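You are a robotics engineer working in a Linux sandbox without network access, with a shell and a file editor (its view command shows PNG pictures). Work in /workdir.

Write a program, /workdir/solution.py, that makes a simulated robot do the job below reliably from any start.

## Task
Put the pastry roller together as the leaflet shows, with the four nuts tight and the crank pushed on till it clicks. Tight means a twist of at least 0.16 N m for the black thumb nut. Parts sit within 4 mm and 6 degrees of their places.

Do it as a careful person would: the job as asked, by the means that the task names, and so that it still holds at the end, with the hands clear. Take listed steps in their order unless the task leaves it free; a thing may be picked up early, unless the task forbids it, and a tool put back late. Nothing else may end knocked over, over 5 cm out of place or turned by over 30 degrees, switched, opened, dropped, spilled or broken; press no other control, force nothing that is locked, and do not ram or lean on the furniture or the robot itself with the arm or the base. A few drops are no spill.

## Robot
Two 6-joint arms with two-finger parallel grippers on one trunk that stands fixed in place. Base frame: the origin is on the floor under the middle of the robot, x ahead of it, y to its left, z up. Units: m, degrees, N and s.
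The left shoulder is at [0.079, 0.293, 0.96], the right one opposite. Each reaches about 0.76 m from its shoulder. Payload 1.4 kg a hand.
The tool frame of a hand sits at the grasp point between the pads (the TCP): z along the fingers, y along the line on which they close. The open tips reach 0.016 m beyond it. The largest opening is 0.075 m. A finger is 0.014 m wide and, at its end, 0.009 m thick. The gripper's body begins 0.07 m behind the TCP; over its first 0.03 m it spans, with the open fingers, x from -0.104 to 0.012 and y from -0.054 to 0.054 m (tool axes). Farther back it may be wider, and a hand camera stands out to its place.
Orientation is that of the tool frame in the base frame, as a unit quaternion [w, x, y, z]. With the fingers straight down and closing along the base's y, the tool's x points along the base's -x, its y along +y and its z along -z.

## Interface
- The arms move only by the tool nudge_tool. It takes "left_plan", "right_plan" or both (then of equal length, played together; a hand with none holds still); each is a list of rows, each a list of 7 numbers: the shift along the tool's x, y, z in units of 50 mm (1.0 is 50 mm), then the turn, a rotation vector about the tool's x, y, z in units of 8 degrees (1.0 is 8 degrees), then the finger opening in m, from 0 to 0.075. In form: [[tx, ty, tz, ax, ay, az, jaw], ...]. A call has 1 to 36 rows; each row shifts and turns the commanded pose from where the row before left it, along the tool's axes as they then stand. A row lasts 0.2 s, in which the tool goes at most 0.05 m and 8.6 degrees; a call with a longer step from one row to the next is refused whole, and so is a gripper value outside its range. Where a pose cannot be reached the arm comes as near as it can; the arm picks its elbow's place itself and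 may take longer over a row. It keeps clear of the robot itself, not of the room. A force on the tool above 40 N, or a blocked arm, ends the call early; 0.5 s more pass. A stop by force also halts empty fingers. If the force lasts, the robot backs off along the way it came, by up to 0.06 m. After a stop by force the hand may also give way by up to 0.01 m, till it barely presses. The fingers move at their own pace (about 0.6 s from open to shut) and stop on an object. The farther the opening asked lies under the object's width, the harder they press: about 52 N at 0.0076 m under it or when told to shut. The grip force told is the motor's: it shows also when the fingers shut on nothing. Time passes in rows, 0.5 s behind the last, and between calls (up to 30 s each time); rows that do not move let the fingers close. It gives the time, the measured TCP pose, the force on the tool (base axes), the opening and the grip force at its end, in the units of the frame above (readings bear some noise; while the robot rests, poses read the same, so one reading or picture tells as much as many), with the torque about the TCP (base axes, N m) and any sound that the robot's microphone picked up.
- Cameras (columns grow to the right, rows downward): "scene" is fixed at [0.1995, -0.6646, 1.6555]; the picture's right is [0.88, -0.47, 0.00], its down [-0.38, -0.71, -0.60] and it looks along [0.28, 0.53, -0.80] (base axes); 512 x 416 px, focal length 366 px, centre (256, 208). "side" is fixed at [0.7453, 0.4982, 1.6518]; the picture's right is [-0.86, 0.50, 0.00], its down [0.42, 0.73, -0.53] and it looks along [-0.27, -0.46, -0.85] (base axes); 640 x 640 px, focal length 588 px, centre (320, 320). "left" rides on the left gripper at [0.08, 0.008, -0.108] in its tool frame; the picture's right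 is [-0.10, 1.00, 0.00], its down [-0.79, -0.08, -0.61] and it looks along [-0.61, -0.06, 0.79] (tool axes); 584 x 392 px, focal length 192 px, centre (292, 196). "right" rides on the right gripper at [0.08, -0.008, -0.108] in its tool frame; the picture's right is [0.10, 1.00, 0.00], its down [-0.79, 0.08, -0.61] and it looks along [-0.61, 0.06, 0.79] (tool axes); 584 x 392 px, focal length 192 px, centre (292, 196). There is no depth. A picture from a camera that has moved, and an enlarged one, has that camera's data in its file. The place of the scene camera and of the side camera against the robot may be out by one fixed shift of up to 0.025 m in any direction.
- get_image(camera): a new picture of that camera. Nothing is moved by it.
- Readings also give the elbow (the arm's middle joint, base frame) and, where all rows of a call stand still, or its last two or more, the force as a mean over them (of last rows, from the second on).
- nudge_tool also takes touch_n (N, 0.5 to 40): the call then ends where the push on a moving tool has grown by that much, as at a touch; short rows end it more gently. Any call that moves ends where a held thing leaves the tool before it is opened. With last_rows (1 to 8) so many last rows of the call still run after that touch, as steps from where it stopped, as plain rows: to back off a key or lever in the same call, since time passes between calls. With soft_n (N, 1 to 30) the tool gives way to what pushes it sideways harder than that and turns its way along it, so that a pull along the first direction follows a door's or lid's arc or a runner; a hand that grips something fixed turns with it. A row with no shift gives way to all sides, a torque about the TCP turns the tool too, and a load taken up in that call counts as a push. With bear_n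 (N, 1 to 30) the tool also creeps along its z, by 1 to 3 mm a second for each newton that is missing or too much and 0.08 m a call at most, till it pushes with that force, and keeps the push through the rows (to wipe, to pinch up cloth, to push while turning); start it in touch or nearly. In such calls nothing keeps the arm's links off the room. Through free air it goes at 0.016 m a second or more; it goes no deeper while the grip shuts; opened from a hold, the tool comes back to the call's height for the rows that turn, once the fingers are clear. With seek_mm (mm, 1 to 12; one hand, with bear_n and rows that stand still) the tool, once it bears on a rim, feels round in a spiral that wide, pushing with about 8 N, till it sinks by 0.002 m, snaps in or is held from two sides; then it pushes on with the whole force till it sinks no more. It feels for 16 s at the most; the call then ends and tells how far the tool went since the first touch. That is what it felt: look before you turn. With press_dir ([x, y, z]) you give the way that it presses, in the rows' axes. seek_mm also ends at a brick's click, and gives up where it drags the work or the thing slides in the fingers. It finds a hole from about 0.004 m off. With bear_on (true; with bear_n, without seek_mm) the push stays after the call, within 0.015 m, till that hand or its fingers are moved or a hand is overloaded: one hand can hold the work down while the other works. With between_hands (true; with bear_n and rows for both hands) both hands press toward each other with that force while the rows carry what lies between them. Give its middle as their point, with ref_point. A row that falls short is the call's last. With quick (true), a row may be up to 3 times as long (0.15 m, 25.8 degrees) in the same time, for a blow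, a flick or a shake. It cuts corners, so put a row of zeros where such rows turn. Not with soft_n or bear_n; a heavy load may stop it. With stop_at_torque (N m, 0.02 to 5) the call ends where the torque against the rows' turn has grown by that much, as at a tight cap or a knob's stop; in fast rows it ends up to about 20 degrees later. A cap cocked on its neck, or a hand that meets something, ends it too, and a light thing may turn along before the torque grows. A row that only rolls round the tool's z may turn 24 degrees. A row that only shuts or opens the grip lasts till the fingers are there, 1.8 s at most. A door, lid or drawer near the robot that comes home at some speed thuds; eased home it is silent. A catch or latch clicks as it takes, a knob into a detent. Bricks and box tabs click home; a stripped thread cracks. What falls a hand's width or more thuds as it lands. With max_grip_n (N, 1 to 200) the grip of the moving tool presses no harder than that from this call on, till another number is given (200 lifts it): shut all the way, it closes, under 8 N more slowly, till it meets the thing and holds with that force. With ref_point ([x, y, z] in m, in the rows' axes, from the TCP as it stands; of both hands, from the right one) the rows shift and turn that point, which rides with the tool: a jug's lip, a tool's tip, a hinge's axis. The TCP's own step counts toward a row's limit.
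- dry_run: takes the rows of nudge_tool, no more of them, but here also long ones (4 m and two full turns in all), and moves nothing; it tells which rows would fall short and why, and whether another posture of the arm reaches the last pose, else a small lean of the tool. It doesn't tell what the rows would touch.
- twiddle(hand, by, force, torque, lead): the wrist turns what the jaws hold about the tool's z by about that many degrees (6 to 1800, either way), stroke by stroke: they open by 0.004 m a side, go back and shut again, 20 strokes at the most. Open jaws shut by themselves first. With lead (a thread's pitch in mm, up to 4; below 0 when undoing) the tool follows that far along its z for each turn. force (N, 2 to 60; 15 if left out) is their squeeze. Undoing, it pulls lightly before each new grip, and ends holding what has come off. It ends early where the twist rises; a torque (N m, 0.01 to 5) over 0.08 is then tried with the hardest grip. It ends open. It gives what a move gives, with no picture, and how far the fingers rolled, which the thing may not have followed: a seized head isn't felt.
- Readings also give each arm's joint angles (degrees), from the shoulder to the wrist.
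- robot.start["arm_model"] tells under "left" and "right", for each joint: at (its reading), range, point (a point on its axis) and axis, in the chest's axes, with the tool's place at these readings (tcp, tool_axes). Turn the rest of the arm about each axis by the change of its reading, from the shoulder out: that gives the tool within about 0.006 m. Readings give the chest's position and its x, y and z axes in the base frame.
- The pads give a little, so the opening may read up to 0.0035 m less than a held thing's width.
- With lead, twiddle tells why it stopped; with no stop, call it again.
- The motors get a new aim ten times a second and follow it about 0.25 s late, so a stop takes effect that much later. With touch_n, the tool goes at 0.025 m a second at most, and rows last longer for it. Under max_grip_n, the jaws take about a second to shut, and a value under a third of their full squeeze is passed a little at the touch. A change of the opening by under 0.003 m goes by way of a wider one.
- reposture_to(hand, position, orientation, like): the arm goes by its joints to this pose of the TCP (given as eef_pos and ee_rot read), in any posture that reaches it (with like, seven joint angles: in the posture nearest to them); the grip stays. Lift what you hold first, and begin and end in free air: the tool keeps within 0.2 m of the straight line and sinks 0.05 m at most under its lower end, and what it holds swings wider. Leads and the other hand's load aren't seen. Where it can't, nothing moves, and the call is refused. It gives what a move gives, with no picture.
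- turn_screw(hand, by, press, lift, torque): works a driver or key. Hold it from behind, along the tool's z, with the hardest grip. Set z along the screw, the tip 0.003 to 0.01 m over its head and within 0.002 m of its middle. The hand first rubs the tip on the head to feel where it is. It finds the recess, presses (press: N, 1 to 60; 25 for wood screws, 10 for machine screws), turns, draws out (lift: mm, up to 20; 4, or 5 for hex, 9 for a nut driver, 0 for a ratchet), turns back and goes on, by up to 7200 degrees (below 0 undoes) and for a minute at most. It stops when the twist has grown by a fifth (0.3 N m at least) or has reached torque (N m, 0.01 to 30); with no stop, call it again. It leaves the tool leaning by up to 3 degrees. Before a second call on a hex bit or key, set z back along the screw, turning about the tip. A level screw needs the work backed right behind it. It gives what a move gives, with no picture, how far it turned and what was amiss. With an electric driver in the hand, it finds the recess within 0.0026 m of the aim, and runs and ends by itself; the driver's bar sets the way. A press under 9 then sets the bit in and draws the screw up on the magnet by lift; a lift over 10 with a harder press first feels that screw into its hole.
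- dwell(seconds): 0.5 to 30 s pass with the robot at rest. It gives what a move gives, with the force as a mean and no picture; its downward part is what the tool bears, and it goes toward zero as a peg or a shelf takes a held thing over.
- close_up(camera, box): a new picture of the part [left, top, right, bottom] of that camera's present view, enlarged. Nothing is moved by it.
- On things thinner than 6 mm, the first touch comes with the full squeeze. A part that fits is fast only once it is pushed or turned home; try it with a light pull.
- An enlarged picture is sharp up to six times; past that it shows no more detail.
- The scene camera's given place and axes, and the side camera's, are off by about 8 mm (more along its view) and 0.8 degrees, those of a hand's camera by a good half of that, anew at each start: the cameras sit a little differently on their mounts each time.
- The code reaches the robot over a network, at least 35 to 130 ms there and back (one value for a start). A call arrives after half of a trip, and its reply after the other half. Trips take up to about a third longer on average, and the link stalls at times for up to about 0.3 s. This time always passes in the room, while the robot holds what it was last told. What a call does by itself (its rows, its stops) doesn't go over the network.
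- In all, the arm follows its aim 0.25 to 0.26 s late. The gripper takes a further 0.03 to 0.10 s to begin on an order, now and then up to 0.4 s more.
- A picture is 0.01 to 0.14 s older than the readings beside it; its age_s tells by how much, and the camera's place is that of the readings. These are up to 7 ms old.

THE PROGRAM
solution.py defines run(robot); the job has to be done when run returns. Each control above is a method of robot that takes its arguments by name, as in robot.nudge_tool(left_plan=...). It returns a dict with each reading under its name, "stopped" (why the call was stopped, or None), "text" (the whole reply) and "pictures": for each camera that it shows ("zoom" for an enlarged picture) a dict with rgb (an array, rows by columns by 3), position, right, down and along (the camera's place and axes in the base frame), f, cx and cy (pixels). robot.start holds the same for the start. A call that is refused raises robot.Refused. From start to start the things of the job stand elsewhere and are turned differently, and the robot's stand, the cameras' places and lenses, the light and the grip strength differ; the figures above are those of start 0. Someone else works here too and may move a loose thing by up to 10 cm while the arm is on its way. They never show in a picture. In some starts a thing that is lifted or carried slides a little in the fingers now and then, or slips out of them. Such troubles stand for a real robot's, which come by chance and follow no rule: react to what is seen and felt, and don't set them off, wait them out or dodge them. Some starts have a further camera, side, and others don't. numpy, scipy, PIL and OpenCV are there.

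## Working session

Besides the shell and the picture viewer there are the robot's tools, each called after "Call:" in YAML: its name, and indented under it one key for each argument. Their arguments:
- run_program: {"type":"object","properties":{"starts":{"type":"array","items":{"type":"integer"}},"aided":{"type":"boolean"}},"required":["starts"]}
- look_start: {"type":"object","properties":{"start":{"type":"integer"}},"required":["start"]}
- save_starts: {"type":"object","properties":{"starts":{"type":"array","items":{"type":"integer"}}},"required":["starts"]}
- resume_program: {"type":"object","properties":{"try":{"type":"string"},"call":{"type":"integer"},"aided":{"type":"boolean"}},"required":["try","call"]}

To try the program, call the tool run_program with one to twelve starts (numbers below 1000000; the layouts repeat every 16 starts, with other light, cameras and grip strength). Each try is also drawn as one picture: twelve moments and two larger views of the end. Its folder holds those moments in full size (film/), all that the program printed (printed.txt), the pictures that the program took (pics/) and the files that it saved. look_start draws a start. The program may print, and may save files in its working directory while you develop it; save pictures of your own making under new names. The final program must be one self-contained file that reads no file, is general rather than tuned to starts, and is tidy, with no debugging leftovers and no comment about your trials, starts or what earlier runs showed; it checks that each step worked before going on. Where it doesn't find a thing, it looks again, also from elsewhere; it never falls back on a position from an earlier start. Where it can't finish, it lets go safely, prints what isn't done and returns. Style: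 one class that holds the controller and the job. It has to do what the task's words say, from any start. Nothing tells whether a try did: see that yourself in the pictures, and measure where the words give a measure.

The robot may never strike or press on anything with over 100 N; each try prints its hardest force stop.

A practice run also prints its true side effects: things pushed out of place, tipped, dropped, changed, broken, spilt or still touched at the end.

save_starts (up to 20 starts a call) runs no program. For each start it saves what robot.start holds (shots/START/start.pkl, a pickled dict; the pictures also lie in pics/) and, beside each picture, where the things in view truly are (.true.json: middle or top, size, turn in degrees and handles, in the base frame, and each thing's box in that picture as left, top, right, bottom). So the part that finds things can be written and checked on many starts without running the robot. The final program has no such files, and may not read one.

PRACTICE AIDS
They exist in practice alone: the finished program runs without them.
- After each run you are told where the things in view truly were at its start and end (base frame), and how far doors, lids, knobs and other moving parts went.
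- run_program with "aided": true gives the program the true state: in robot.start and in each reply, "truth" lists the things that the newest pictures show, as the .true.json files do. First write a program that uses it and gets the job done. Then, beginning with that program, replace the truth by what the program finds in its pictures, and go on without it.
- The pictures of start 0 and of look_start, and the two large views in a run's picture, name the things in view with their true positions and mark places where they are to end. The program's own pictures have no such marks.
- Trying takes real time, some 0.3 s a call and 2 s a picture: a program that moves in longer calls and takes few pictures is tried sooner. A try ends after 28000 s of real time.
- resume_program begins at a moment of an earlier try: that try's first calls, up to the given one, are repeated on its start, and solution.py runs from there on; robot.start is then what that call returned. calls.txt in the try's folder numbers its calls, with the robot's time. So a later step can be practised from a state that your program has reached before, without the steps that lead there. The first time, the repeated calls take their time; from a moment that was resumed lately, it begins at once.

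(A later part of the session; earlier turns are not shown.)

```bash
cd /workdir && cat src/d_ctl.py
```

```text
# ------------------------------------------------------------------------------- the workplace

TABLE = 0.74                                 # first guess; the base's own height corrects it
BENCH = (0.15, 0.78, -0.68, 0.70)            # where parts are looked for: x0, x1, y0, y1
CELL, MAP_CORNER, MAP_SIZE = 2 * MM, np.array([-0.2, -0.9]), (580, 900)
MARGINS = np.array([1.5, 5, 12, 24]) * MM    # the grades of clearance
TRUNK = shape(box((-200, -420, 0), (135, 420, 900), step=None),
              *[rod((60, y, 0), (60, y, 1000), 60, step=None) for y in (300, -300)])
KIT = {"riser": 2, "lower bearing": 2, "middle bearing": 2, "cap": 2, "nut": 4, "pan": 1,
       "feed table": 1, "long roller": 1, "short roller": 1, "crank": 1}
LIKELY, FOUND, SURE = 0.3, 0.36, 0.55                   # merits of a part that is found in pictures
HOVER = 0.045 * EZ                           # from where a lying part is approached
DETOUR = 16                                  # the cost above which a regrasp is considered
NO_BLOCKS = np.zeros((0, 12, 4))


class Setback(Exception):
    """A step did not work out."""


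class Assembler:
    """The controller of both arms and the job that they do."""

    def __init__(self, robot):
        self.robot = robot
        count = len(ARM_ERRORS)
        self.state = np.r_[np.zeros(2 * count), 0.42, 0, TABLE, 0]
        self.doubt = np.diag(np.r_[ARM_ERRORS, ARM_ERRORS, 0.3, 0.3, 0.03, 90] ** 2)
        self.arms = [Record(name=name, slots=slice(k * count, (k + 1) * count), way=np.zeros(6),
                            jaw=0.075, load=None, grip=None, mount=None, white=np.ones(3))
                     for k, name in enumerate(SIDE)]
        self.base = Record(kind="base", body=SHAPES["base"], pose=None, placed=True)
        self.things = []
        self.surveyed, self.far, self.level = False, 0.62, None
        self.read(robot.start)
        for arm in self.arms:
            arm.aim = arm.q

    # -------------------------------------------------------------------------------- the arms

    def read(self, reply):
        self.reply = reply
        for arm in self.arms:
            a, mirror = reply[arm.name + "_joint angles"], -SIDE[arm.name]
            arm.q = np.array([mirror * a[0], a[1], a[3], a[4], mirror * (a[5] - 90), mirror * a[6]])
            arm.gap = reply[arm.name + "_finger_gap"]

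    def pose(self, arm, q=None):
        return true_pose(arm.name, arm.q if q is None else q, self.state[arm.slots])

    def joints(self, arm, pose):
        return true_joints(arm.name, pose, self.state[arm.slots])

    def send(self, arm, aims, jaws=None, **options):
        """Plays one row for each of the aims; tells whether all of them ran."""
        jaws = np.broadcast_to(arm.jaw if jaws is None else jaws, len(aims))
        for first in range(0, len(aims), 36):
            part = aims[first:first + 36]
            poses = forward(arm.name, np.r_[[arm.aim], part])[0]
            rows = untwist(inv(poses[:-1]) @ poses[1:]) / np.repeat([0.05, 8], 3)
            rows = np.c_[rows, jaws[first:first + 36]]
            self.read(self.robot.nudge_tool(**{arm.name + "_plan": rows.tolist()}, **options))
            arm.aim, arm.jaw = part[-1], rows[-1, 6]
            if self.reply["stopped"] or "out of reach" in self.reply["text"]:
                arm.aim, arm.way = arm.q, np.zeros(6)
                return False
        return True

    def follow(self, arm, path, pace=0.035, free=True, rest=0, **options):
        """Moves along a path of joint angles at a pace (m a row), leading the joints' friction."""
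        path = np.array(path)
        tools = forward(arm.name, path)[0]
        length, angle = apart(tools[:-1], tools[1:])
        pace = np.broadcast_to(pace, len(path))[1:]
        clock = np.r_[0, np.cumsum(np.maximum(length / pace, angle / np.minimum(6.3, 400 * pace)))]
        ticks = np.linspace(0, clock[-1], int(np.ceil(clock[-1] + 1e-6)) + 1)[1:]
        if len(ticks) > 3:
            ticks = np.r_[ticks[:-1], clock[-1] - 0.3, clock[-1]]
        rows = np.stack([np.interp(ticks, clock, joint) for joint in path.T], 1)
        offset = arm.aim - path[0] - JOINT_FRICTION * arm.way
        aims, turning = [], path[0]
        for q in rows:
            moves = (q - turning) * arm.way > 0
            moves |= np.abs(q - turning) > 0.07
            arm.way = np.where(moves, np.sign(q - turning), arm.way)
            turning = np.where(moves, q, turning)
            aims.append(turning + offset + JOINT_FRICTION * arm.way)
        done = self.send(arm, np.array(aims + aims[-1:] * rest), **options)
        if done and free:
            arm.aim = arm.q + JOINT_FRICTION * arm.way
        return done

    def straight(self, arm, start, goal):
        distance, angle = apart(start, goal)
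        count = 2 + int(max(distance / 0.005, angle / 2))
        return self.joints(arm, between(start, goal, np.linspace(0, 1, count)))

    def glide(self, arm, goal, pace=0.015, start=None, **options):
        """Moves the tool along a straight line."""
        path = self.straight(arm, self.pose(arm) if start is None else start, goal)
        return self.follow(arm, np.clip(path, JOINT_LOW - 2, JOINT_HIGH + 2), pace, **options)

    def settle(self, arm, goal, within=0.7 * MM, tries=4):
        """Corrects the tool's pose in free air till the readings agree with the goal."""
        for _ in range(tries):
            distance, angle = apart(self.pose(arm), goal)
            if distance + angle * MM < 1.4 * within or not self.glide(arm, goal):
                break

    def set_jaws(self, arm, opening, **options):
        rows = 2 + int(abs(opening - arm.gap) / 0.03)
        return self.send(arm, np.tile(arm.aim, (rows, 1)), opening, **options)

    # ----------------------------------------------------------------------------- clear paths

    def relief(self, floor=0.004, extra=()):
        """Height maps of the workplace, one for each grade of clearance."""
        standing = [t for t in self.things if not any(t is arm.load for arm in self.arms)]
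        bodies = [(t.body, t.pose) for t in standing] + [(TRUNK, np.eye(4)), *extra]
        solids = [act(pose, corners) for body, pose in bodies for corners in body.solids]
        heights = np.zeros(MAP_SIZE, np.float32)
        for corners in sorted(solids, key=lambda c: c[:, 2].max()):
            cells = np.round((corners[:, 1::-1] - MAP_CORNER[::-1]) / CELL * 16).astype(np.int32)
            cv2.fillConvexPoly(heights, cv2.convexHull(cells), float(corners[:, 2].max()), shift=4)
        # Beyond the farthest part stand other things, the tall leaflet among them.
        self.far = max([self.far] + [act(t.pose, t.body.corners)[:, 0].max() for t in standing])
        beyond = MAP_CORNER[0] + CELL * np.arange(MAP_SIZE[0])[:, None] - self.far - 0.025
        heights = np.maximum(heights, self.table() + np.maximum(
            floor if self.surveyed else 0.16, np.where(beyond > 0, 2.5 * beyond, -1)))
        discs = [cv2.getStructuringElement(cv2.MORPH_ELLIPSE, (2 * int(m / CELL) + 1,) * 2)
                 for m in MARGINS]
        return np.stack([cv2.dilate(heights.astype(np.float32), disc) + margin
                         for disc, margin in zip(discs, MARGINS)], -1)

    def table(self):
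        return self.state[-2]

    @staticmethod
    def sunk(relief, points):
        """How deep a cloud of points lies in each of the height maps."""
        cells = ((points[..., :2] - MAP_CORNER) / CELL + 0.5).astype(int)
        i, j = cells[..., 0].clip(0, MAP_SIZE[0] - 1), cells[..., 1].clip(0, MAP_SIZE[1] - 1)
        return (relief[i, j] - points[..., 2:]).max(-2)

    def shortfall(self, arm, relief, q, gap, load=None):
        """How much higher hand, forearm and load (points in the tool's frame) have to be for
        each grade of clearance."""
        tool, (_, elbow, wrist) = self.pose(arm, q), forward(arm.name, q)
        forearm = wrist[..., None, :] + np.linspace(0, 0.8, 18)[:, None] * (elbow - wrist)[..., None, :]
        hand = act(tool, hand_skin(gap) if load is None else np.r_[hand_skin(gap), load])
        rims = self.table() + 0.014 - hand[..., :len(PALM_SKIN), 2].min(-1, keepdims=True)
        return np.maximum(np.maximum(self.sunk(relief, hand), rims),
                          self.sunk(relief, forearm - 0.035 * EZ)[..., [2, 2, 3, 3]])

    def clearance(self, *arguments):
        """How many of the margins are kept; 0 is a collision."""
        return (self.shortfall(*arguments) < 0).sum(-1)

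    def load_skin(self, arm):
        return None if arm.load is None else act(arm.grip, arm.load.body.skin)

    def route(self, arm, goal, relief):
        """The lowest clear path to the goal's joint angles, and the clearance along it."""
        gap, load = max(arm.gap, arm.jaw), self.load_skin(arm)
        ends, best = to_polar(np.array([arm.q, goal])), (-np.inf, None, None)
        reach = UPPER_ARM + FOREARM - 0.004
        for rise, pull in zip(*grid((-1, 0, 0.03, 0.06, 0.1, 0.15, 0.21), (0, 0.06))):
            vias = ends - [0, pull, 0, 0, 0, 0]
            vias[:, 2] = np.maximum(vias[:, 2], min(0.38, ends[:, 2].max() + rise))
            vias[:, 1] = np.clip(vias[:, 1], 0.14, np.sqrt(reach ** 2 - vias[:, 2] ** 2))
            corners = [ends[0], *(vias if rise >= 0 or pull else []), ends[1]]
            path = [ends[:1]]
            for a, b in zip(corners, corners[1:]):
                count = 1 + int(norm((b - a) * [0.008, 1, 1, 0.004, 0.004, 0.002]) / 0.011)
                path.append(np.linspace(a, b, count + 1)[1:])
            limits = np.minimum(JOINT_LOW, arm.q), np.maximum(JOINT_HIGH, arm.q)
            path = np.clip(from_polar(np.concatenate(path)), *limits)
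            grades = self.clearance(arm, relief, path, gap, load)
            places = origin(self.pose(arm, path))
            wanted = np.minimum(*(grades[k] + norm(places - places[k], axis=1) // 0.035
                                  for k in (0, -1))).clip(0, len(MARGINS))
            merit = -np.sum(np.maximum(0, wanted - grades) * np.where(grades, 1, 100))
            if merit > best[0]:
                best = merit, path, grades
            if merit == 0:
                break
        return best[1:] if best[0] > -100 else (None, None)

    def travel(self, arm, goal, relief=None):
        """Takes the arm to the goal's joint angles, the other one being out of the way."""
        for other in self.arms:
            if other is not arm and np.abs(other.q - self.rest_joints(other)).max() > 12:
                self.drive(other, self.rest_joints(other), self.relief())
        return self.drive(arm, goal, self.relief() if relief is None else relief)

    def drive(self, arm, goal, relief):
        path, grades = self.route(arm, goal, relief)
        if path is None:
            return False
        return self.follow(arm, path, np.array([0.01, 0.01, 0.015, 0.025, 0.038])[grades], rest=1)

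    @staticmethod
    def rest_joints(arm):
        return np.array([50 * SIDE[arm.name], -10, 112, 74, 0, 0])

    # -------------------------------------------------------------------------------- pictures

    def photo(self, arm, box=None):
        """A picture of the arm's camera, enlarged to the box if one is given."""
        reply = (self.robot.get_image(camera=arm.name) if box is None else
                 self.robot.close_up(camera=arm.name, box=[float(b) for b in box]))
        data = next(iter(reply["pictures"].values()))
        rgb = np.asarray(data["rgb"])
        picture = Record(arm=arm, q=arm.q, gap=arm.gap, rgb=rgb, f=data["f"], white=arm.white,
                         centre=np.array([data["cx"], data["cy"]]) - 0.5, colours=None,
                         smooth=cv2.GaussianBlur(rgb.astype(np.float32), (0, 0), 0.7))
        if arm.mount is None:
            camera = shift(*data["position"])
            camera[:3, :3] = np.c_[data["right"], data["down"], data["along"]]
            arm.mount = twist(untwist(inv(forward(arm.name, arm.q)[0]) @ camera))
            arm.f, arm.size = picture.f, rgb.shape[1::-1]
        return self.register(picture)

    def register(self, picture):
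        """Places a picture by the present calibration."""
        picture.tool = self.pose(picture.arm, picture.q)
        picture.pose = picture.tool @ picture.arm.mount
        picture.blocks = np.concatenate([planes_at(PALM, picture.tool)[:2]] + [
            planes_at(FINGER, picture.tool @ finger) for finger in finger_poses(picture.gap)])
        return picture

    def photo_of(self, arm, points, border=0.02):
        """A picture enlarged to just show the points with a border around them."""
        size = np.array(arm.size)
        camera = Record(pose=self.pose(arm) @ arm.mount, f=arm.f, centre=size / 2)
        padded = points[:, None] + border * np.r_[AXES, -AXES]
        pixels = project(camera, padded.reshape(-1, 3)).clip(0, size)
        half = size / 2 * np.clip((np.ptp(pixels, axis=0) / size).max(), 1 / 6, 1)
        middle = np.clip((pixels.min(0) + pixels.max(0)) / 2, half, size - half)
        return self.photo(arm, np.r_[middle - half, middle + half] if half[0] < 0.48 * size[0] else None)

    def viewpoints(self, arm, target, distance, relief):
        """Yields joint angles from which the camera looks down on the target, best first."""
        yaw, pitch, roll, farther = grid(np.arange(-120, 121, 15), np.arange(-40, 51, 7.5),
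                                         (-30, -20, -10, 0, 10, 20, 30), (1, 1.2))
        sight = np.array([-0.19, 0, 0.98])
        tools = (shift(*target) @ hanging(yaw, pitch, roll)
                 @ shift(*(-origin(arm.mount) - np.outer(farther * distance, sight)).T))
        q = self.joints(arm, tools)
        slant = np.degrees(np.arccos(-tools[:, 2, :3] @ sight))
        cost = (0.7 * np.abs(slant - 15) + 0.2 * np.abs(yaw) + 0.2 * np.abs(roll) + 40 * farther
                + 0.05 * np.abs(q - arm.q).max(1))
        usable = np.flatnonzero(slack(q) > 3)
        for k in usable[np.argsort(cost[usable])][:400]:
            if self.clearance(arm, relief, q[k], max(arm.gap, arm.jaw), self.load_skin(arm)) > 3:
                yield q[k], cost[k]

    def look_at(self, arm, target, distance, unlike=()):
        """Brings the camera over the target, in a posture unlike the given ones."""
        relief = self.relief()
        views = self.viewpoints(arm, target, distance, relief)
        if len(unlike):
            views = sorted(views, key=lambda view: view[1] - min(
                min(50, norm((view[0] - q) * [1, 1, 1, 1, 1, 0.5])) for q in unlike))
        return any(self.travel(arm, q, relief) for (q, _), _ in zip(views, range(4)))

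    # ----------------------------------------------------------------------------- calibration

    def calibrate_mount(self, arm):
        """Finds the camera's place on the hand from the fingers, and its colour cast."""
        picture = self.photo(arm, (146, 150, 438, 346))
        picture.blocks, fingers = NO_BLOCKS, fingers_shape(arm.gap)
        doubt = spread(np.array([4, 4, 8]), 0.3, inv(arm.mount))
        starts = arm.mount[:3, :3] @ np.array(grid((-6, 0, 6), (-6, 0, 6), (-6, 6))) * MM
        best = max((fit(fingers, start, [picture], doubt, (3, 1.5, 0.7, 0.3), mean=picture.tool)
                    for start in picture.tool @ shift(*starts)), key=lambda found: found.score)
        if best.score > 0.5:
            arm.mount = inv(best.pose) @ picture.pose
        backs = np.stack(grid([7 * MM], (arm.gap / 2 + 6 * MM) * np.array([1, -1]),
                              np.linspace(-35, -15, 20) * MM), 1)
        grey = np.median(sample(picture.smooth, project(picture, act(best.pose, backs))[None])[0], 0)
        arm.white = (grey / grey.mean()).astype(np.float32)
        return best.score > 0.5

    def base_pose(self, state):
        return shift(*np.moveaxis(state[..., -4:-1], -1, 0)) @ turn(Z, state[..., -1])

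    def sight_base(self, pictures, widths=(3, 1.5, 0.7, 0.4), starts=()):
        """Fits the base in pictures from one posture and updates the calibration with that.

        Gives the base's pose as the hand has to take it in this posture, or None.
        """
        arm, q = pictures[0].arm, pictures[0].q
        tool, base = self.register(pictures[0]).tool, self.base_pose(self.state)
        for picture in pictures[1:]:
            self.register(picture)
        nudges = np.r_[ARM_ERRORS, ARM_ERRORS, MM, MM, MM, 1] * 0.01
        states = self.state + np.diag(nudges)
        seen = inv(base) @ tool @ inv(true_pose(arm.name, q, states[:, arm.slots]))
        slopes = untwist(seen @ self.base_pose(states)).T / nudges
        wobble = slopes[:, arm.slots][:, -6:]
        self.doubt[-4:, -4:] += np.diag([0.2 * MM, 0.2 * MM, 0, 0.05]) ** 2
        doubt = slopes @ self.doubt @ slopes.T + wobble @ spread(0.8, 0.15) @ wobble.T
        blocks = self.blocks(self.base, pictures[0])
        found = max((fit(self.base.body, start, pictures, doubt, widths, blocks, base)
                     for start in (starts if len(starts) else [base])), key=lambda f: f.score)
        if found.score < 0.4 or found.share < 0.15:
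            return None
        gain = self.doubt @ slopes.T @ inv(doubt)
        left = inv(inv(doubt) + found.information) + spread(0.2, 0.03)
        self.state = self.state + gain @ untwist(inv(base) @ found.pose)
        self.doubt = self.doubt - gain @ (doubt - left) @ gain.T
        self.base.pose = self.base_pose(self.state)
        return self.pose(arm, q) @ inv(tool) @ found.pose

    def find_base(self, arm):
        """Searches for the base from several places; gives the picture that shows it."""
        body, rest = self.base.body, shift(z=self.table())
        known = [] if self.base.pose is None else [origin(self.base.pose)[:2]]
        for x, y in known + [(0.42, y * SIDE[arm.name]) for y in (0.12, -0.1, 0.35)]:
            self.look_at(arm, (x, y, self.table()), 0.42)
            for glimpse in sweep(body, rest, self.photo(arm), BENCH, 1):
                if norm(origin(glimpse)[:2] - (x, y)) > 0.04:
                    self.look_at(arm, origin(glimpse), 0.42)
                picture = self.photo_of(arm, act(glimpse, body.corners), 0.05)
                starts = sweep(body, rest, picture, around(glimpse, 0.1), 1)
                if starts and not known:
                    self.state[-4:-2], self.state[-1] = origin(starts[0])[:2], heading(starts[0])
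                if starts and self.sight_base([picture], (10, 7, 4, 2, 1), starts) is not None:
                    return picture
        raise LookupError("the base was not found")

    def calibrate(self):
        """Has each arm look at the base in several postures."""
        prior, pictures = self.doubt.copy(), []
        for arm in self.arms[::-1]:
            self.set_jaws(arm, 0.075)
            self.photo(arm)
            self.look_at(arm, (0.42, 0.12 * SIDE[arm.name], self.table()), 0.42)
            self.calibrate_mount(arm)
            own = [self.find_base(arm)]
            for _ in range(4):
                middle = origin(self.base.pose) + 0.04 * EZ
                self.look_at(arm, middle, 0.34, [picture.q for picture in own])
                own.append(self.photo_of(arm, act(self.base.pose, self.base.body.corners)))
                self.sight_base(own[-1:], (10, 6, 3, 1.5, 0.7))
            pictures += own
        self.doubt = prior
        for picture in pictures:
            self.sight_base([picture])
        self.things.append(self.base)

    # ----------------------------------------------------------------------- finding the parts

    def blocks(self, thing, picture):
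        """The solids of the other things that may hide this one."""
        loads = [(arm.load, self.pose(arm) @ arm.grip) for arm in self.arms if arm.load is not None]
        others = [(t, t.pose) for t in self.things if not any(t is load for load, _ in loads)]
        return np.concatenate([NO_BLOCKS] + [planes_at(t.body, pose) for t, pose in others + loads
                                             if t is not thing and norm(
                                                 origin(pose - thing.pose)) < 0.25])

    def judge(self, thing, pictures):
        """Rates a supposed part by all the pictures, and takes its pose from the clearest one."""
        total, weights, clearest, start = 0.0, 0.0, 0.0, thing.pose
        for picture in pictures:
            if in_view(picture, act(start, thing.body.corners)).mean() < 0.45:
                continue
            blocks = self.blocks(thing, picture)
            found = fit(thing.body, start, [picture], spread(np.array([6, 6, 2]), np.array(
                [1, 1, 3]), start), (4, 2.5, 1.5, 0.8), blocks)
            merit = found.score * (0.5 + 0.5 * colour_match(thing.body, found.pose, picture, blocks))
            total, weights = total + merit * found.share ** 2, weights + found.share ** 2
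            clearness = merit * found.share * picture.f / norm(origin(picture.pose - start)) ** 0.5
            if clearness > clearest:
                thing.pose, clearest = found.pose, clearness
        thing.merit = total / (weights + 0.25)
        return thing

    def overlaps(self, thing, others):
        core = act(thing.pose, 0.75 * thing.body.skin + 0.25 * thing.body.skin.mean(0))
        return any((planes_at(other.body, other.pose) @ np.c_[core, np.ones(len(core))].T
                    < 2 * MM).all(1).any(0).mean() > 0.15 for other in others)

    def search(self, kind, count, pictures, area=BENCH, ways=1):
        """The likeliest parts of a kind that the pictures show besides the known things."""
        body, tried, chosen = SHAPES[kind], [], []
        for rest, _ in rests(kind)[:ways]:
            for picture in pictures:
                for start in sweep(body, shift(z=self.table() + 2 * MM) @ rest, picture, area, count + 1):
                    found = fit(body, start, [picture], spread(
                        np.array([8, 8, 3]), np.array([1, 1, 8]), start), (4, 2.5, 1.5, 0.8))
                    thing = Record(kind=kind, body=body, pose=found.pose, placed=False)
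                    if found.score < 0.42 or self.overlaps(thing, self.things + [
                            t for t in chosen if t.merit > SURE]):
                        continue
                    tried.append(self.judge(thing, pictures))
                    chosen = []
                    for thing in sorted(tried, key=lambda t: -t.merit):
                        if thing.merit > LIKELY and not self.overlaps(thing, chosen):
                            chosen.append(thing)
                if sum(thing.merit > SURE for thing in chosen) >= count:
                    return chosen[:count]
        return chosen[:count]

    def survey(self):
        pictures = []
        for x, y in ((0.29, 0.2), (0.29, 0.47), (0.46, 0.47), (0.63, 0.47), (0.63, 0.2), (0.46, 0.2),
                     (0.29, -0.07), (0.29, -0.33), (0.46, -0.33), (0.63, -0.33), (0.63, -0.07), (0.46, -0.07)):
            arm = self.arms[int(y < 0)]
            if self.look_at(arm, (x, y + origin(self.base.pose)[1], self.table()), 0.4):
                pictures.append(self.photo(arm, (146, 0, 438, 196)))
        return pictures
```

```bash
cd /workdir && cat src/e_plan.py src/f_act.py
```

```text
    # -------------------------------------------------------------------------------- planning

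    def rate(self, arm, tools, gaps, floors, costs, relief, way_in, drop=0.0):
        """Chooses from each row of tool poses the cheapest, counting reach and clearance in.

        Gives the costs (infinite where none will do), the columns, and how much higher than its
        pose the tool has to stop.
        """
        size = tools.shape[:2]
        gaps, floors, costs = (np.broadcast_to(a, size).copy() for a in (gaps, floors, costs))
        tips = (tools[..., 2, :] @ [0, 0, 16 * MM, 1] - np.abs(tools[..., 2, 0]) * 7 * MM
                - np.abs(tools[..., 2, 1]) * (gaps / 2 + 5 * MM))
        live = np.isfinite(costs) & (tools[..., 2, 2] < -0.5) & (tips > floors + 2.4 * MM)
        q, room = np.zeros(size + (6,)), np.zeros(size)
        both = self.joints(arm, np.stack([tools[live], shift(*way_in) @ tools[live]]))
        q[live], room[live] = both[0], np.minimum(slack(both), (both[..., 2] - 28) / 2).min(0)
        costs += np.where(room > 2, 4 * ramp(room, 14, 2), np.inf)
        costs += 5 * np.arccos(np.clip(-tools[..., 2, 2], -1, 1)) ** 2
        best = Record(costs=np.full(size[0], np.inf), columns=np.zeros(size[0], int),
                      lifts=np.zeros(size[0]))
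        order, width = np.argsort(costs), 50 if size[0] == 1 else 1
        for first in range(0, min(size[1], 40 * width), width):
            rows, ranks = np.nonzero(np.take_along_axis(costs, order[:, first:first + width], 1)
                                     < best.costs[:, None] - (first > 4 * width) * 3)
            columns = order[rows, first + ranks]
            lifts = self.shortfall(arm, relief, q[rows, columns], gaps[rows, columns]).clip(0)
            totals = (costs[rows, columns][:, None] + [7, 2, 0.6, 0]
                      + np.where(lifts > drop, np.inf, lifts / 0.006))
            for row, column, total, lift in zip(rows, columns, totals, lifts):
                if total.min() < best.costs[row]:
                    best.costs[row], best.columns[row] = total.min(), column
                    best.lifts[row] = lift[total.argmin()]
        return best

    def rate_places(self, arm, kind, places, hold, relief):
        """For each of the holds: the best of the places to put a part."""
        return self.rate(arm, places.poses @ hold.poses[:, None], hold.widths[:, None] + 9 * MM,
                         act(places.poses, SHAPES[kind].corners)[..., 2].min(1),
                         places.costs + hold.costs[:, None], relief, places.way_in, places.drop)

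    def plan_pick(self, arm, thing, places, relief):
        """The cheapest grasp by which the arm can take a thing and put it to one of the places."""
        poses = thing.pose @ spins(thing.kind)
        hold = holds(thing.kind, poses)
        onward = self.rate_places(arm, thing.kind, places, hold, relief).costs
        # A far part may have to be taken askew; the closing fingers then turn it.
        askew = len(poses) == 1 and thing.kind not in ("feed table", "crank")
        spin, index, yaw, roll, room = grid(
            np.arange(len(poses)), np.flatnonzero(np.isfinite(onward)),
            (0, 15, -15, 30, -30, 45, -45) if askew else [0],
            (0, 8, -8, 16, -16, 24, -24) if askew or thing.kind == "nut" else [0], (12 * MM, 20 * MM))
        if not len(index):
            return Record(cost=np.inf)
        pads = poses[spin] @ hold.poses[index] @ shift(z=PAD)
        centres = shift(*origin(pads).T)
        tilts = twist(np.c_[np.zeros((len(roll), 3)), unit(np.cross(EZ, pads[:, :3, 1])) * roll[:, None]])
        tools = centres @ turn(Z, yaw) @ tilts @ inv(centres) @ pads @ shift(z=-PAD)
        gaps = np.minimum(0.075, hold.widths[index] / np.cos(np.radians(yaw)) + room
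                          + 0.02 * np.tan(np.radians(np.abs(yaw) + np.abs(roll) / 2)))
        best = self.rate(arm, tools[None], gaps, act(thing.pose, thing.body.corners)[:, 2].min(),
                         onward[index] + np.abs(yaw) / 5 + np.abs(roll) / 2 - room / 0.008,
                         relief, HOVER)
        k = best.columns[0]
        return Record(cost=best.costs[0], arm=arm, thing=thing, offset=inv(thing.pose) @ tools[k],
                      gap=gaps[k], width=hold.widths[index[k]], skew=abs(yaw[k]) + abs(roll[k]),
                      grip=inv(spins(thing.kind)[spin[k]] @ hold.poses[index[k]]))

    def plan_place(self, arm, places):
        """The pose in which to let go of the load, at the cheapest of the places, or None."""
        hold = Record(poses=inv(arm.grip)[None], widths=np.array([arm.width]), costs=np.zeros(1))
        best = self.rate_places(arm, arm.load.kind, places, hold, self.relief(floor=-1))
        if np.isfinite(best.costs[0]):
            return shift(z=best.lifts[0]) @ places.poses[best.columns[0]]

    def places_of(self, seat):
        return Record(poses=self.base.pose @ seat.poses, costs=np.zeros(len(seat.poses)),
                      way_in=self.base.pose[:3, :3] @ seat.way_in, drop=seat.drop)

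    def stands(self, thing, places, relief):
        """Free places on the table from which a thing is a step nearer to its places."""
        kind, ways = thing.kind, rests(thing.kind)
        present = max(ways, key=lambda way: abs(way[0][2, :3] @ thing.pose[2, :3] + 0.01))[1]
        rest, turns = max((way for way in ways if way[1] < max(present, 1)), key=lambda way: way[1])
        x, y, yaw = grid(np.arange(0.22, 0.6, 0.015), np.arange(-0.6, 0.6, 0.015),
                         np.arange(0, 360, 15) if kind != "nut" or turns else [0])
        poses = shift(x, y, self.table()) @ turn(Z, yaw) @ rest
        points = act(poses, thing.body.skin[::max(1, len(thing.body.skin) // 50)])
        i, j = np.moveaxis(((points[..., :2] - MAP_CORNER) / CELL + 0.5).astype(int), -1, 0)
        costs = np.where((self.level[i, j] & (relief[i, j, 2] < self.table())).all(1), 0, np.inf)
        costs += 2 * (relief[i, j, 3] > self.table()).any(1)
        for end in (thing.pose, places.poses[0]):
            costs += 2 * (norm(origin(poses - end)[:, :2], axis=1) / 0.3) ** 2
        chosen = np.argsort(costs + np.random.default_rng(0).exponential(20, len(costs)))[:200]
        poses, costs = poses[chosen], costs[chosen]
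        if not turns:
            hold, onward = holds(kind, rest @ spins(kind)), []
            tools = (poses[:, None, None] @ spins(kind)[::2, None] @ hold.poses).reshape(len(poses), -1, 4, 4)
            for arm in self.arms:
                ahead = self.rate_places(arm, kind, places, hold, relief).costs
                onward.append(self.rate(arm, tools, np.resize(hold.widths, tools.shape[1]) + 0.02,
                                        self.table(), np.resize(ahead, tools.shape[1]), relief, HOVER).costs)
            costs = costs + np.min(onward, 0)
        poses = (poses[:, None] @ spins(kind)).reshape(-1, 4, 4)
        return Record(poses=poses, costs=np.repeat(costs, len(spins(kind))), way_in=HOVER, drop=0.0)

    def map_level_ground(self, pictures):
        """Marks where, among the parts, the pictures show a plain surface."""
        step = 2
        x, y = grid(*(corner + CELL * np.arange(0, size, step) for corner, size in zip(MAP_CORNER, MAP_SIZE)))
        points, rough = np.c_[x, y, np.full(len(x), self.table() + 0.005)], []
        size = (MAP_SIZE[0] // step, MAP_SIZE[1] // step)
        for picture in pictures:
            seen = in_view(picture, points).reshape(size)
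            edges = sample(edge_maps(picture, 1).max(0), project(picture, points).reshape(*size, 2))
            rough.append(np.where(seen, cv2.dilate(edges, np.ones((5, 5))), 1))
        level = cv2.resize((np.min(rough, 0) < 0.5).astype(np.uint8), MAP_SIZE[::-1])
        among, cells = np.zeros_like(level), []
        for thing in self.things:
            corners = act(thing.pose, thing.body.corners)[:, 1::-1]
            cells.append(np.round((corners - MAP_CORNER[::-1]) / CELL).astype(np.int32))
            if thing.kind in ("riser", "lower bearing", "middle bearing", "cap", "nut"):
                cv2.fillConvexPoly(level, cv2.convexHull(cells[-1]), 1)
                cv2.polylines(level, [cv2.convexHull(cells[-1])], True, 1, 12)
        cv2.fillConvexPoly(among, cv2.convexHull(np.concatenate(cells)), 1)
        self.level = (level & cv2.dilate(among, np.ones((21, 21)))) > 0

    def plan_fetch(self, things, places):
        """The best grasp of any of the things, for their places or else for a stand on the way."""
        relief = self.relief(floor=-1)
        plans = [self.plan_pick(arm, thing, places, relief) for thing in things for arm in self.arms]
        if min(plan.cost for plan in plans) > DETOUR:
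            for thing in things:
                stands = self.stands(thing, places, relief)
                plans += [self.plan_pick(arm, thing, stands, relief) for arm in self.arms]
        return min(plans, key=lambda plan: plan.cost)

    # ---------------------------------------------------------------------- picking and placing

    def sight(self, thing, picture, leeway=5.0):
        """Measures a standing thing anew; tells whether the picture shows it there."""
        doubt = spread(np.array([leeway, leeway, 3]), np.array([1.5, 1.5, 3]), thing.pose,
                       thing.body.skin.mean(0))
        found = locate(thing.body, thing.pose, picture, doubt, self.blocks(thing, picture))
        if found.merit > FOUND and found.share > 0.25:
            thing.pose = found.pose
        return thing.pose is found.pose

    def inspect(self, arm, picture=None, leeway=1.0):
        """Measures how the load sits in the hand; tells whether it is there."""
        load = arm.load
        load.pose = self.pose(arm) @ arm.grip
        picture = picture or self.photo_of(arm, act(load.pose, load.body.corners), 0.012)
        doubt = spread(np.array([4, 0.8, 4]) * leeway, np.array([1.5, 6, 1.5]) * leeway, arm.grip,
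                       act(inv(arm.grip), [PAD * EZ])[0])
        found = locate(load.body, picture.tool @ arm.grip, picture, doubt, NO_BLOCKS)
        if found.merit > FOUND:
            arm.grip, load.pose = inv(picture.tool) @ found.pose, found.pose
        return found.merit > FOUND

    def pick(self, plan):
        arm, thing, planned = plan.arm, plan.thing, plan.thing.pose
        self.set_jaws(arm, plan.gap)
        if not self.travel(arm, self.joints(arm, shift(*HOVER) @ planned @ plan.offset)):
            raise Setback(f"no way to the {thing.kind}")
        picture = self.photo_of(arm, act(planned, thing.body.corners), 0.04)
        if not self.sight(thing, picture):
            raise Setback(f"the {thing.kind} is gone")
        goal = thing.pose @ plan.offset
        self.glide(arm, shift(*HOVER * 0.6) @ goal)
        self.glide(arm, goal, 0.012)
        self.settle(arm, goal, 1.2 * MM, 2)
        self.set_jaws(arm, 0)
        arm.load, arm.grip, arm.width = thing, plan.grip, plan.width
        self.glide(arm, shift(*HOVER) @ goal)
        if not self.inspect(arm):
            raise Setback(f"the {thing.kind} is not in the hand")

    def release(self, arm, way_out):
        self.set_jaws(arm, min(0.075, arm.gap + 10 * MM))
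        arm.load.pose, arm.load = self.pose(arm) @ arm.grip, None
        self.glide(arm, shift(*way_out) @ self.pose(arm))

    def set_down(self, arm, pose):
        thing, goal = arm.load, pose @ inv(arm.grip)
        if not self.travel(arm, self.joints(arm, shift(*HOVER) @ goal)):
            raise Setback("no way to a free place")
        self.glide(arm, goal, 0.012, free=False)
        self.release(arm, HOVER)
        thing.pose = pose
        self.sight(thing, self.photo_of(arm, act(pose, thing.body.corners), 0.03))

    def sight_both(self, arm):
        """Measures the load and the base in one picture; gives the base's pose for this posture."""
        corners = np.r_[act(self.base.pose, self.base.body.corners),
                        act(self.pose(arm) @ arm.grip, arm.load.body.corners)]
        picture = self.photo_of(arm, corners, 0.005)
        if not self.inspect(arm, picture, 0.5):
            raise Setback(f"the {arm.load.kind} is not in the hand")
        return self.sight_base([picture])

    def align(self, arm, local, within):
        """Brings the load to a pose in the base's frame; gives the base's pose for this posture."""
        for _ in range(6):
            base = self.sight_both(arm)
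            base = self.base.pose if base is None else base
            miss = act(self.pose(arm) @ arm.grip, arm.load.body.corners) - act(
                base @ local, arm.load.body.corners)
            if norm(miss * [1, 1, 0.4], axis=1).max() < within:
                break
            self.settle(arm, base @ local @ inv(arm.grip), 0.5 * within)
        return base

    def insert(self, arm, seat, pose):
        thing, local = arm.load, inv(self.base.pose) @ pose
        drop = origin(local - seat.pose)[2]
        way_in = seat.way_in - drop * EZ
        above = shift(*way_in) @ local
        if not self.travel(arm, self.joints(arm, self.base.pose @ shift(z=0.008) @ above @ inv(arm.grip))):
            raise Setback("no way to the base")
        base = self.align(arm, above, 1.2 * MM)
        entered = base @ shift(z=-0.02) @ above @ inv(arm.grip)
        self.glide(arm, entered, 0.006, free=False)
        log('entered', S6(untwist(inv(entered) @ self.pose(arm))), self.reply[arm.name + '_contact_force'])
        b = self.sight_both(arm)
        log('  seen', S6(untwist(inv(above) @ inv(b) @ self.pose(arm) @ arm.grip)))
        goal = base @ local @ inv(arm.grip)
        self.glide(arm, goal, 0.012, start=entered, free=False)
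        log('down drop %.0f' % (drop*1e3), S6(untwist(inv(goal) @ self.pose(arm))), self.reply[arm.name + '_contact_force'])
        self.release(arm, way_in)
        thing.pose, thing.placed = self.base.pose @ shift(z=-drop) @ local, True
        picture = self.photo_of(arm, act(self.base.pose, self.base.body.corners), 0.005)
        b = self.sight_base([picture])
        self.sight(thing, picture)
        log('seated', S6(untwist(inv(seat.pose) @ inv(b) @ thing.pose)))

    def install(self, seat):
        things = [t for t in self.things if t.kind == seat.kind and not t.placed]
        for _ in range(4):
            plan = self.plan_fetch(things, self.places_of(seat))
            log('plan', seat.kind, plan.arm.name, 'cost %.1f skew %d gap %.0f' % (plan.cost, plan.skew, plan.gap * 1e3), P6(plan.thing.pose @ plan.offset))
            self.pick(plan)
            arm, things = plan.arm, [plan.thing]
            pose = self.plan_place(arm, self.places_of(seat))
            if pose is not None:
                return self.insert(arm, seat, pose)
            stands = self.stands(plan.thing, self.places_of(seat), self.relief(floor=-1))
            self.set_down(arm, self.plan_place(arm, stands))
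```

```bash
cd /workdir && cat dev/wrap.py dev/off.py dev/r3.py dev/t6.py dev/d2.py dev/p1.py dev/ed.py dev/sh.py; ls runs dev
```

```text
# ===== development wrapper =====
import pickle, time, traceback
np.set_printoptions(linewidth=200, suppress=True, precision=2)
_LOG = open('log.txt', 'w', buffering=1)
def S6(x): return np.round(np.r_[x[:3]*1e3, x[3:]], 1)
def P6(T): return np.round(np.r_[T[:3,3]*1e3, np.degrees(np.arctan2(T[1,0],T[0,0])), np.degrees(np.arccos(np.clip(T[2,2],-1,1)))], 1)
class Spy:
    def __init__(s, r): s._r=r; s.start=r.start; s.Refused=r.Refused; s.n=0; s.truth=r.start.get('truth'); s.t=r.start.get('t',0); s.last=None
    def __getattr__(s, name):
        f=getattr(s._r,name)
        def call(**k):
            s.n+=1; r=f(**k); s.last=r; s.t=r.get('t',s.t)
            if r.get('truth') is not None and r.get('pictures'): s.truth=r['truth']
            if r.get('stopped'): log('   STOPPED', name, r['stopped'])
            for key in r:
                if 'out of reach' in key or 'sound' in key or 'heard' in key: log('   NOTE', key, r[key])
            return r
        return call
SPY=[None]
def log(*a): print('[%d %.0f]'%(SPY[0].n, SPY[0].t), *a, file=_LOG)
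_fit=fit; LASTFIT=[]
def fit(body, pose, pictures, covariance, widths, blocks=None, mean=None):
    f=_fit(body,pose,pictures,covariance,widths,blocks,mean); LASTFIT.append((body,f,pictures,blocks,pose)); del LASTFIT[:-40]; return f
_locate=locate; LASTLOC=[None]
def locate(body,pose,picture,*a,**k):
    f=_locate(body,pose,picture,*a,**k); f.picture=picture; LASTLOC[0]=f; return f
def overlay(picture, items, name):
    im=np.ascontiguousarray(picture.rgb[:,:,::-1])
    for body,pose,blocks,col in items:
        pts=act(pose,outline(body,pose,picture)[0]); pts=pts[in_view(picture,pts,blocks)]
        for u in project(picture,pts): cv2.circle(im,(int(u[0]*16),int(u[1]*16)),8,col,-1,cv2.LINE_AA,4)
    cv2.imwrite(name,im,[cv2.IMWRITE_JPEG_QUALITY,88])
class Dev(Assembler):
    def __init__(s, robot):
        SPY[0]=Spy(robot); s.shots=[]; super().__init__(SPY[0])
    def photo(s, arm, box=None):
        p=super().photo(arm,box); p.n=SPY[0].n; p.truth=SPY[0].truth
        s.shots.append(dict(n=p.n,arm=arm.name,q=p.q,gap=p.gap,f=p.f,centre=p.centre,pose=p.pose,tool=p.tool,white=p.white,truth=p.truth,box=box)); return p
    def calibrate_mount(s, arm):
        m=arm.mount.copy(); ok=super().calibrate_mount(arm); log('mount',arm.name,ok,S6(untwist(m@inv(arm.mount))),'score %.2f'%max(f[1].score for f in LASTFIT[-18:]),arm.white); return ok
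    def sight_base(s, pictures, *a, **k):
        b=s.base_pose(s.state); r=super().sight_base(pictures,*a,**k); body,f,_,blocks,_=LASTFIT[-1]
        log('base',pictures[0].arm.name,'pic',pictures[0].n,'score %.2f share %.2f'%(f.score,f.share),'innov',S6(untwist(inv(b)@f.pose)),'->',s.state[-4:]*[1e3,1e3,1e3,1],'' if r is not None else 'FAILED')
        if r is None or f.score<.5: overlay(pictures[0],[(body,f.pose,blocks,(255,0,255))],'o%04d_base.jpg'%pictures[0].n)
        return r
    def sight(s, thing, picture, *a, **k):
        b=thing.pose; r=super().sight(thing,picture,*a,**k); f=LASTLOC[0]
        log('sight',thing.kind,'pic',picture.n,'merit %.2f score %.2f share %.2f'%(f.merit,f.score,f.share),'moved',S6(untwist(inv(b)@f.pose)),'' if r else 'FAILED')
        overlay(picture,[(thing.body,f.pose,s.blocks(thing,picture),(255,0,255))],'o%04d_sight.jpg'%picture.n); return r
    def inspect(s, arm, *a, **k):
        g=arm.grip; r=super().inspect(arm,*a,**k); f=LASTLOC[0]; picture=f.picture
        log('inspect',arm.load.kind,'pic',picture.n,'merit %.2f score %.2f share %.2f gap %.1f'%(f.merit,f.score,f.share,arm.gap*1e3),'moved',S6(untwist(inv(picture.tool)@f.pose@inv(g))),'' if r else 'FAILED')
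        overlay(picture,[(arm.load.body,f.pose,None,(255,0,255))],'o%04d_hand.jpg'%picture.n); return r
    def settle(s, arm, goal, *a, **k):
        n=SPY[0].n; e=S6(untwist(inv(goal)@s.pose(arm))); super().settle(arm,goal,*a,**k); log('  settle',SPY[0].n-n,e,'->',S6(untwist(inv(goal)@s.pose(arm))))
    def drive(s, arm, goal, relief):
        ok=super().drive(arm,goal,relief)
        if not ok: log('drive failed',arm.name,arm.q,goal)
        return ok
    def dump(s, name='state.pkl', **more):
        pickle.dump(dict(state=s.state,doubt=s.doubt,arms=[dict(vars(a),load=None if a.load is None else [t is a.load for t in s.things].index(True)) for a in s.arms],things=[{k:v for k,v in vars(t).items() if k!='body'} for t in s.things],shots=s.shots,surveyed=s.surveyed,far=s.far,level=s.level,**more),open(name,'wb'))
    def restore(s, name):
        d=pickle.load(open(name,'rb')); s.state,s.doubt,s.surveyed=d['state'],d['doubt'],d['surveyed']; s.far=d.get('far',.62); s.level=d.get('level')
        s.things=[Record(**t,body=SHAPES[t['kind']]) for t in d['things']]; s.base=s.things[0]
        s.arms=[Record(**a) for a in d['arms']]
        for a in s.arms:
            if not hasattr(a,'f'): a.f=[x['f'] for x in d['shots'] if x['arm']==a.name][0]; a.size=(584,392)
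        for a in s.arms: a.load=None if a.load is None else s.things[a.load]
        return d
import sys,pickle,glob,time; sys.path[:0]=['dev','.']
from core import *
import core
from mont import mont
np.set_printoptions(linewidth=200,suppress=True,precision=2)
def S6(x): return np.round(np.r_[x[:3]*1e3, x[3:]], 1)
def P6(T): return np.round(np.r_[T[:3,3]*1e3, np.degrees(np.arctan2(T[1,0],T[0,0])), np.degrees(np.arccos(np.clip(T[2,2],-1,1)))], 1)
class Fake:
    def __init__(s): s.start=pickle.load(open('shots/0/start.pkl','rb'))
def load(run,name='state.pkl'):
    d=pickle.load(open(f'runs/{run}/{name}','rb')); s=Assembler(Fake()); s.state,s.doubt,s.surveyed=d['state'],d['doubt'],d['surveyed']
    s.things=[Record(**t,body=SHAPES[t['kind']]) for t in d['things']]
    if s.things: s.base=s.things[0]
    s.arms=[Record(**a) for a in d['arms']]
    for a in s.arms: a.load=None if a.load is None else s.things[a.load]
    for a in s.arms:
        if not hasattr(a,'f'): a.f=[x['f'] for x in d['shots'] if x['arm']==a.name][0]; a.size=(584,392)
    s.far=d.get('far',.62); s.level=d.get('level')
    s.d=d; s.run=run; return s
def surveyed(run):
    s=load(run); s.things=[Record(**t,body=SHAPES[t['kind']]) for t in pickle.load(open(f'runs/{run}/things.pkl','rb'))]; s.base=s.things[0]; s.surveyed=True
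    for t in sorted([t for t in s.things if t.kind=='short roller'],key=lambda t:t.pose[0,3])[:1]: t.kind='long roller'; t.body=SHAPES[t.kind]
    s.map_level_ground([pic(s,n) for n in s.d['survey']]); return s
def pic(s,n,asis=False):
    sh=[x for x in s.d['shots'] if x['n']==n][0]; fs=sorted([f for f in glob.glob(f'runs/{s.run}/pics/*.png') if '/000_' not in f],key=lambda f:int(f.split('/')[-1].split('_')[0])); fs=fs[-len(s.d['shots']):]; rgb=cv2.imread(fs[[x['n'] for x in s.d['shots']].index(n)])[:,:,::-1].copy()
    arm=[a for a in s.arms if a.name==sh['arm']][0]
    p=Record(arm=arm,q=sh['q'],gap=sh['gap'],rgb=rgb,f=sh['f'],white=arm.white,centre=sh['centre'],colours=None,smooth=cv2.GaussianBlur(rgb.astype(np.float32),(0,0),.7),truth=sh['truth'],n=n)
    s.register(p)
    if asis: p.blocks=p.blocks@p.tool@inv(sh['tool']); p.pose,p.tool=sh['pose'],sh['tool']
    return p
def overlay(picture,items,scale=1,im=None):
    if im is None: im=cv2.resize(picture.rgb[:,:,::-1],None,fx=scale,fy=scale,interpolation=cv2.INTER_CUBIC)
    for body,pose,col,*bl in items:
        pts=act(pose,outline(body,pose,picture)[0]); pts=pts[in_view(picture,pts,*bl)]
        for u in (project(picture,pts)+.5)*scale-.5: cv2.circle(im,(int(u[0]*16),int(u[1]*16)),8,col,-1,cv2.LINE_AA,4)
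    return im
def run(robot):
    a=Dev(robot); a.restore('/workdir/runs/012_start28/s2.pkl')
    try:
        for k,st in list(enumerate(LEAFLET))[1:10]:
            a.install(st); a.dump('s%d.pkl'%(k+2)); log('DUMP',k+2)
    except Exception: print(traceback.format_exc()[-900:]); a.dump()
from off import *
def tray(p):
    L,W,H,t,dl=p; es=[]
    for sx,sy in ((1,0),(-1,0),(0,1),(0,-1)):
        n=np.array([sx,sy,0.]); d=np.cross(EZ,n); half=(W if sx else L)-18; c=n*(L if sx else W)
        es+=[lines([c-d*half+H*EZ,c+d*half+H*EZ],EZ,n,step=8),lines([c-n*dl-d*half,c-n*dl+d*half],n,-EZ,step=8),lines([c-n*t-d*half+H*EZ,c-n*t+d*half+H*EZ],EZ,-n,step=8)]
    return shape(*es,box((-L,-W,-1),(L,W,0),step=None),rounded=True)
sets=[]
for run,cs in (('009_start28',[(.352,.273,0),(.36,-.357,0)]),('009_start17',[(.466,.269,0),(.453,-.37,3)])):
    s=surveyed(run); ps=[pic(s,n) for n in s.d['survey']]
    for x,y,yaw in cs:
        P=shift(x,y,s.table())@turn(Z,yaw)
        for q in ps:
            f=fit(tray([168,136,14,3,1]),P,[q],spread(np.array([5,5,1]),np.array([.3,.3,2])),(6,4,2,1))
            if f.share>.45: sets.append((q,f.pose,P))
print(len(sets))
p=np.array([168,136,14,3,1.])
def ev(p,w):
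    b=tray(p); return np.mean([fit(b,P,[q],spread(np.array([4,4,.7]),np.array([.3,.3,1])),(2*w,w),mean=M).score for q,P,M in sets])
for w,st in ((1.2,1),(.7,.5)):
  for it in range(2):
    best=ev(p,w)
    for i in range(len(p)):
        for sg in (1,-1):
            for _ in range(6):
                c=p.copy(); c[i]+=sg*st; sc=ev(c,w)
                if sc>best+3e-4: best,p=sc,c
                else: break
  print(best,p)
for H in range(6,22,2): c=p.copy(); c[2]=H; print(H,'%.3f'%ev(c,.7),end='; ')
ims=[]
for q,P,M in sets[:1]+sets[5:7]:
    f=fit(tray(p),P,[q],spread(np.array([4,4,.7]),np.array([.3,.3,1])),(2,1,.7),mean=M); ims.append(overlay(q,[(tray(p),f.pose,(255,0,255))],1.6))
mont(ims[:2],'v/a.png',2,1)
from d1 import *
for run in sys.argv[1:]:
    s=load(run); ps=[pic(s,n) for n in s.d['survey']]; T=truths(s); out=[]; t00=time.time()
    for kind,n in [('cap',2),('lower bearing',2),('riser',2),('pan',1),('middle bearing',2),('short roller',2),('crank',1),('nut',4),('feed table',1)]:
        t0=time.time(); got=s.search(kind,n,ps); s.things+=got
        out.append('%s %.0fs '%(kind[:5],time.time()-t0)+' '.join('%.2f(%.0f)'%(t.merit,1e3*min([norm(origin(P-t.pose)) for k,P in T if k==kind or ('roller' in k and 'roller' in kind)]+[.999])) for t in got)+(' MISSING' if len(got)<n else ''))
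    print(run[4:],'%.0fs'%(time.time()-t00),' | '.join(out),flush=True)
    pickle.dump([{k:v for k,v in vars(t).items() if k!='body'} for t in s.things],open(f'runs/{run}/things.pkl','wb'))
from off import *
def simulate(s,name,verbose=True):
    out=[]; t00=time.time()
    for st in LEAFLET:
        places=s.places_of(st); t0=time.time(); txt=st.kind[:4]+':'
        things=[t for t in s.things if t.kind==st.kind and not t.placed]
        for k in range(4):
            p=s.plan_fetch(things,places)
            if not np.isfinite(p.cost): txt+=' NOPLAN'+str([list(map(int,P6(t.pose)[[0,1,3]])) for t in things]); things[0].placed=True; things[0].pose=places.poses[0]; break
            a=p.arm; a.load,a.grip,a.width=p.thing,p.grip,p.width; things=[p.thing]
            T=p.thing.pose@p.offset
            txt+=' %s%.0f/s%.0f/t%.0f'%(a.name[0].upper(),p.cost,p.skew,np.degrees(np.arccos(-T[2,2])))
            G=s.plan_place(a,places)
            if G is not None:
                d=G[2,3]-places.poses[0][2,3]; p.thing.pose=shift(z=-d)@G; p.thing.placed=True; a.load=None; txt+=' d%.0f/t%.0f'%(d*1e3,np.degrees(np.arccos(-(G@inv(a.grip))[2,2]))); break
            S=s.stands(p.thing,places,s.relief(floor=-1)); G=s.plan_place(a,S); a.load=None
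            if G is None: txt+=' NOSTAND'; break
            p.thing.pose=G
        out.append(txt)
    print(name,'%.0fs'%(time.time()-t00),'base',P6(s.base.pose)[[0,1,3]],' | '.join(out),flush=True)
if __name__=='__main__':
  for run in sys.argv[1:]: simulate(surveyed(run),run[4:])
def sub(f,a,b,n=1):
    f='/workdir/'+f; s=open(f).read(); assert s.count(a)>=1,(f,a); assert n==0 or s.count(a)==1,('many',f,a); open(f,'w').write(s.replace(a,b))
def span(f,a,b,new):
    f='/workdir/'+f; s=open(f).read(); i=s.index(a); j=s.index(b,i+1) if b else len(s); open(f,'w').write(s[:i]+new+s[j:])
import sys,glob,cv2; sys.path.insert(0,'.')
from mont import mont
run=sys.argv[1]; ims=[]
for n in sys.argv[2:]:
    for f in sorted(glob.glob(f'runs/{run}/o{int(n):04d}*.jpg'))[:1]:
        im=cv2.imread(f); cv2.putText(im,n,(5,20),0,.6,(0,255,255),2); ims.append(im)
mont(ims,'v/a.png',3,1 if len(ims)<=3 else .85)
dev:
core.py
d1.py
d2.py
d3.py
d4.py
d5.py
e1.py
e2.py
e3.py
ed.py
f1.py
f2.py
g1.py
g2.py
g3.py
g4.py
g5.py
g6.py
h1.py
h2.py
h3.py
kin0.py
lay.py
lib0.py
mks.py
off.py
ov1.py
p0.py
p1.py
p2.py
p3.py
q1.py
r1.py
r2.py
r3.py
r4.py
sh.py
showlog.py
t1.py
t2.py
t3.py
t4.py
t5.py
t6.py
views.pkl
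vis0.py
wrap.py

runs:
002_start3
003_start3
004_start1
004_start12
004_start3
004_start7
005_start3
006_start17
006_start19
006_start20
006_start22
007_start16
007_start24
008_start16
008_start24
008_start26
008_start27
009_start17
009_start18
009_start19
009_start20
009_start21
009_start22
009_start23
009_start25
009_start28
009_start29
009_start30
009_start31
010_start19
011_start19
012_start28
013_start28
014_start28
```

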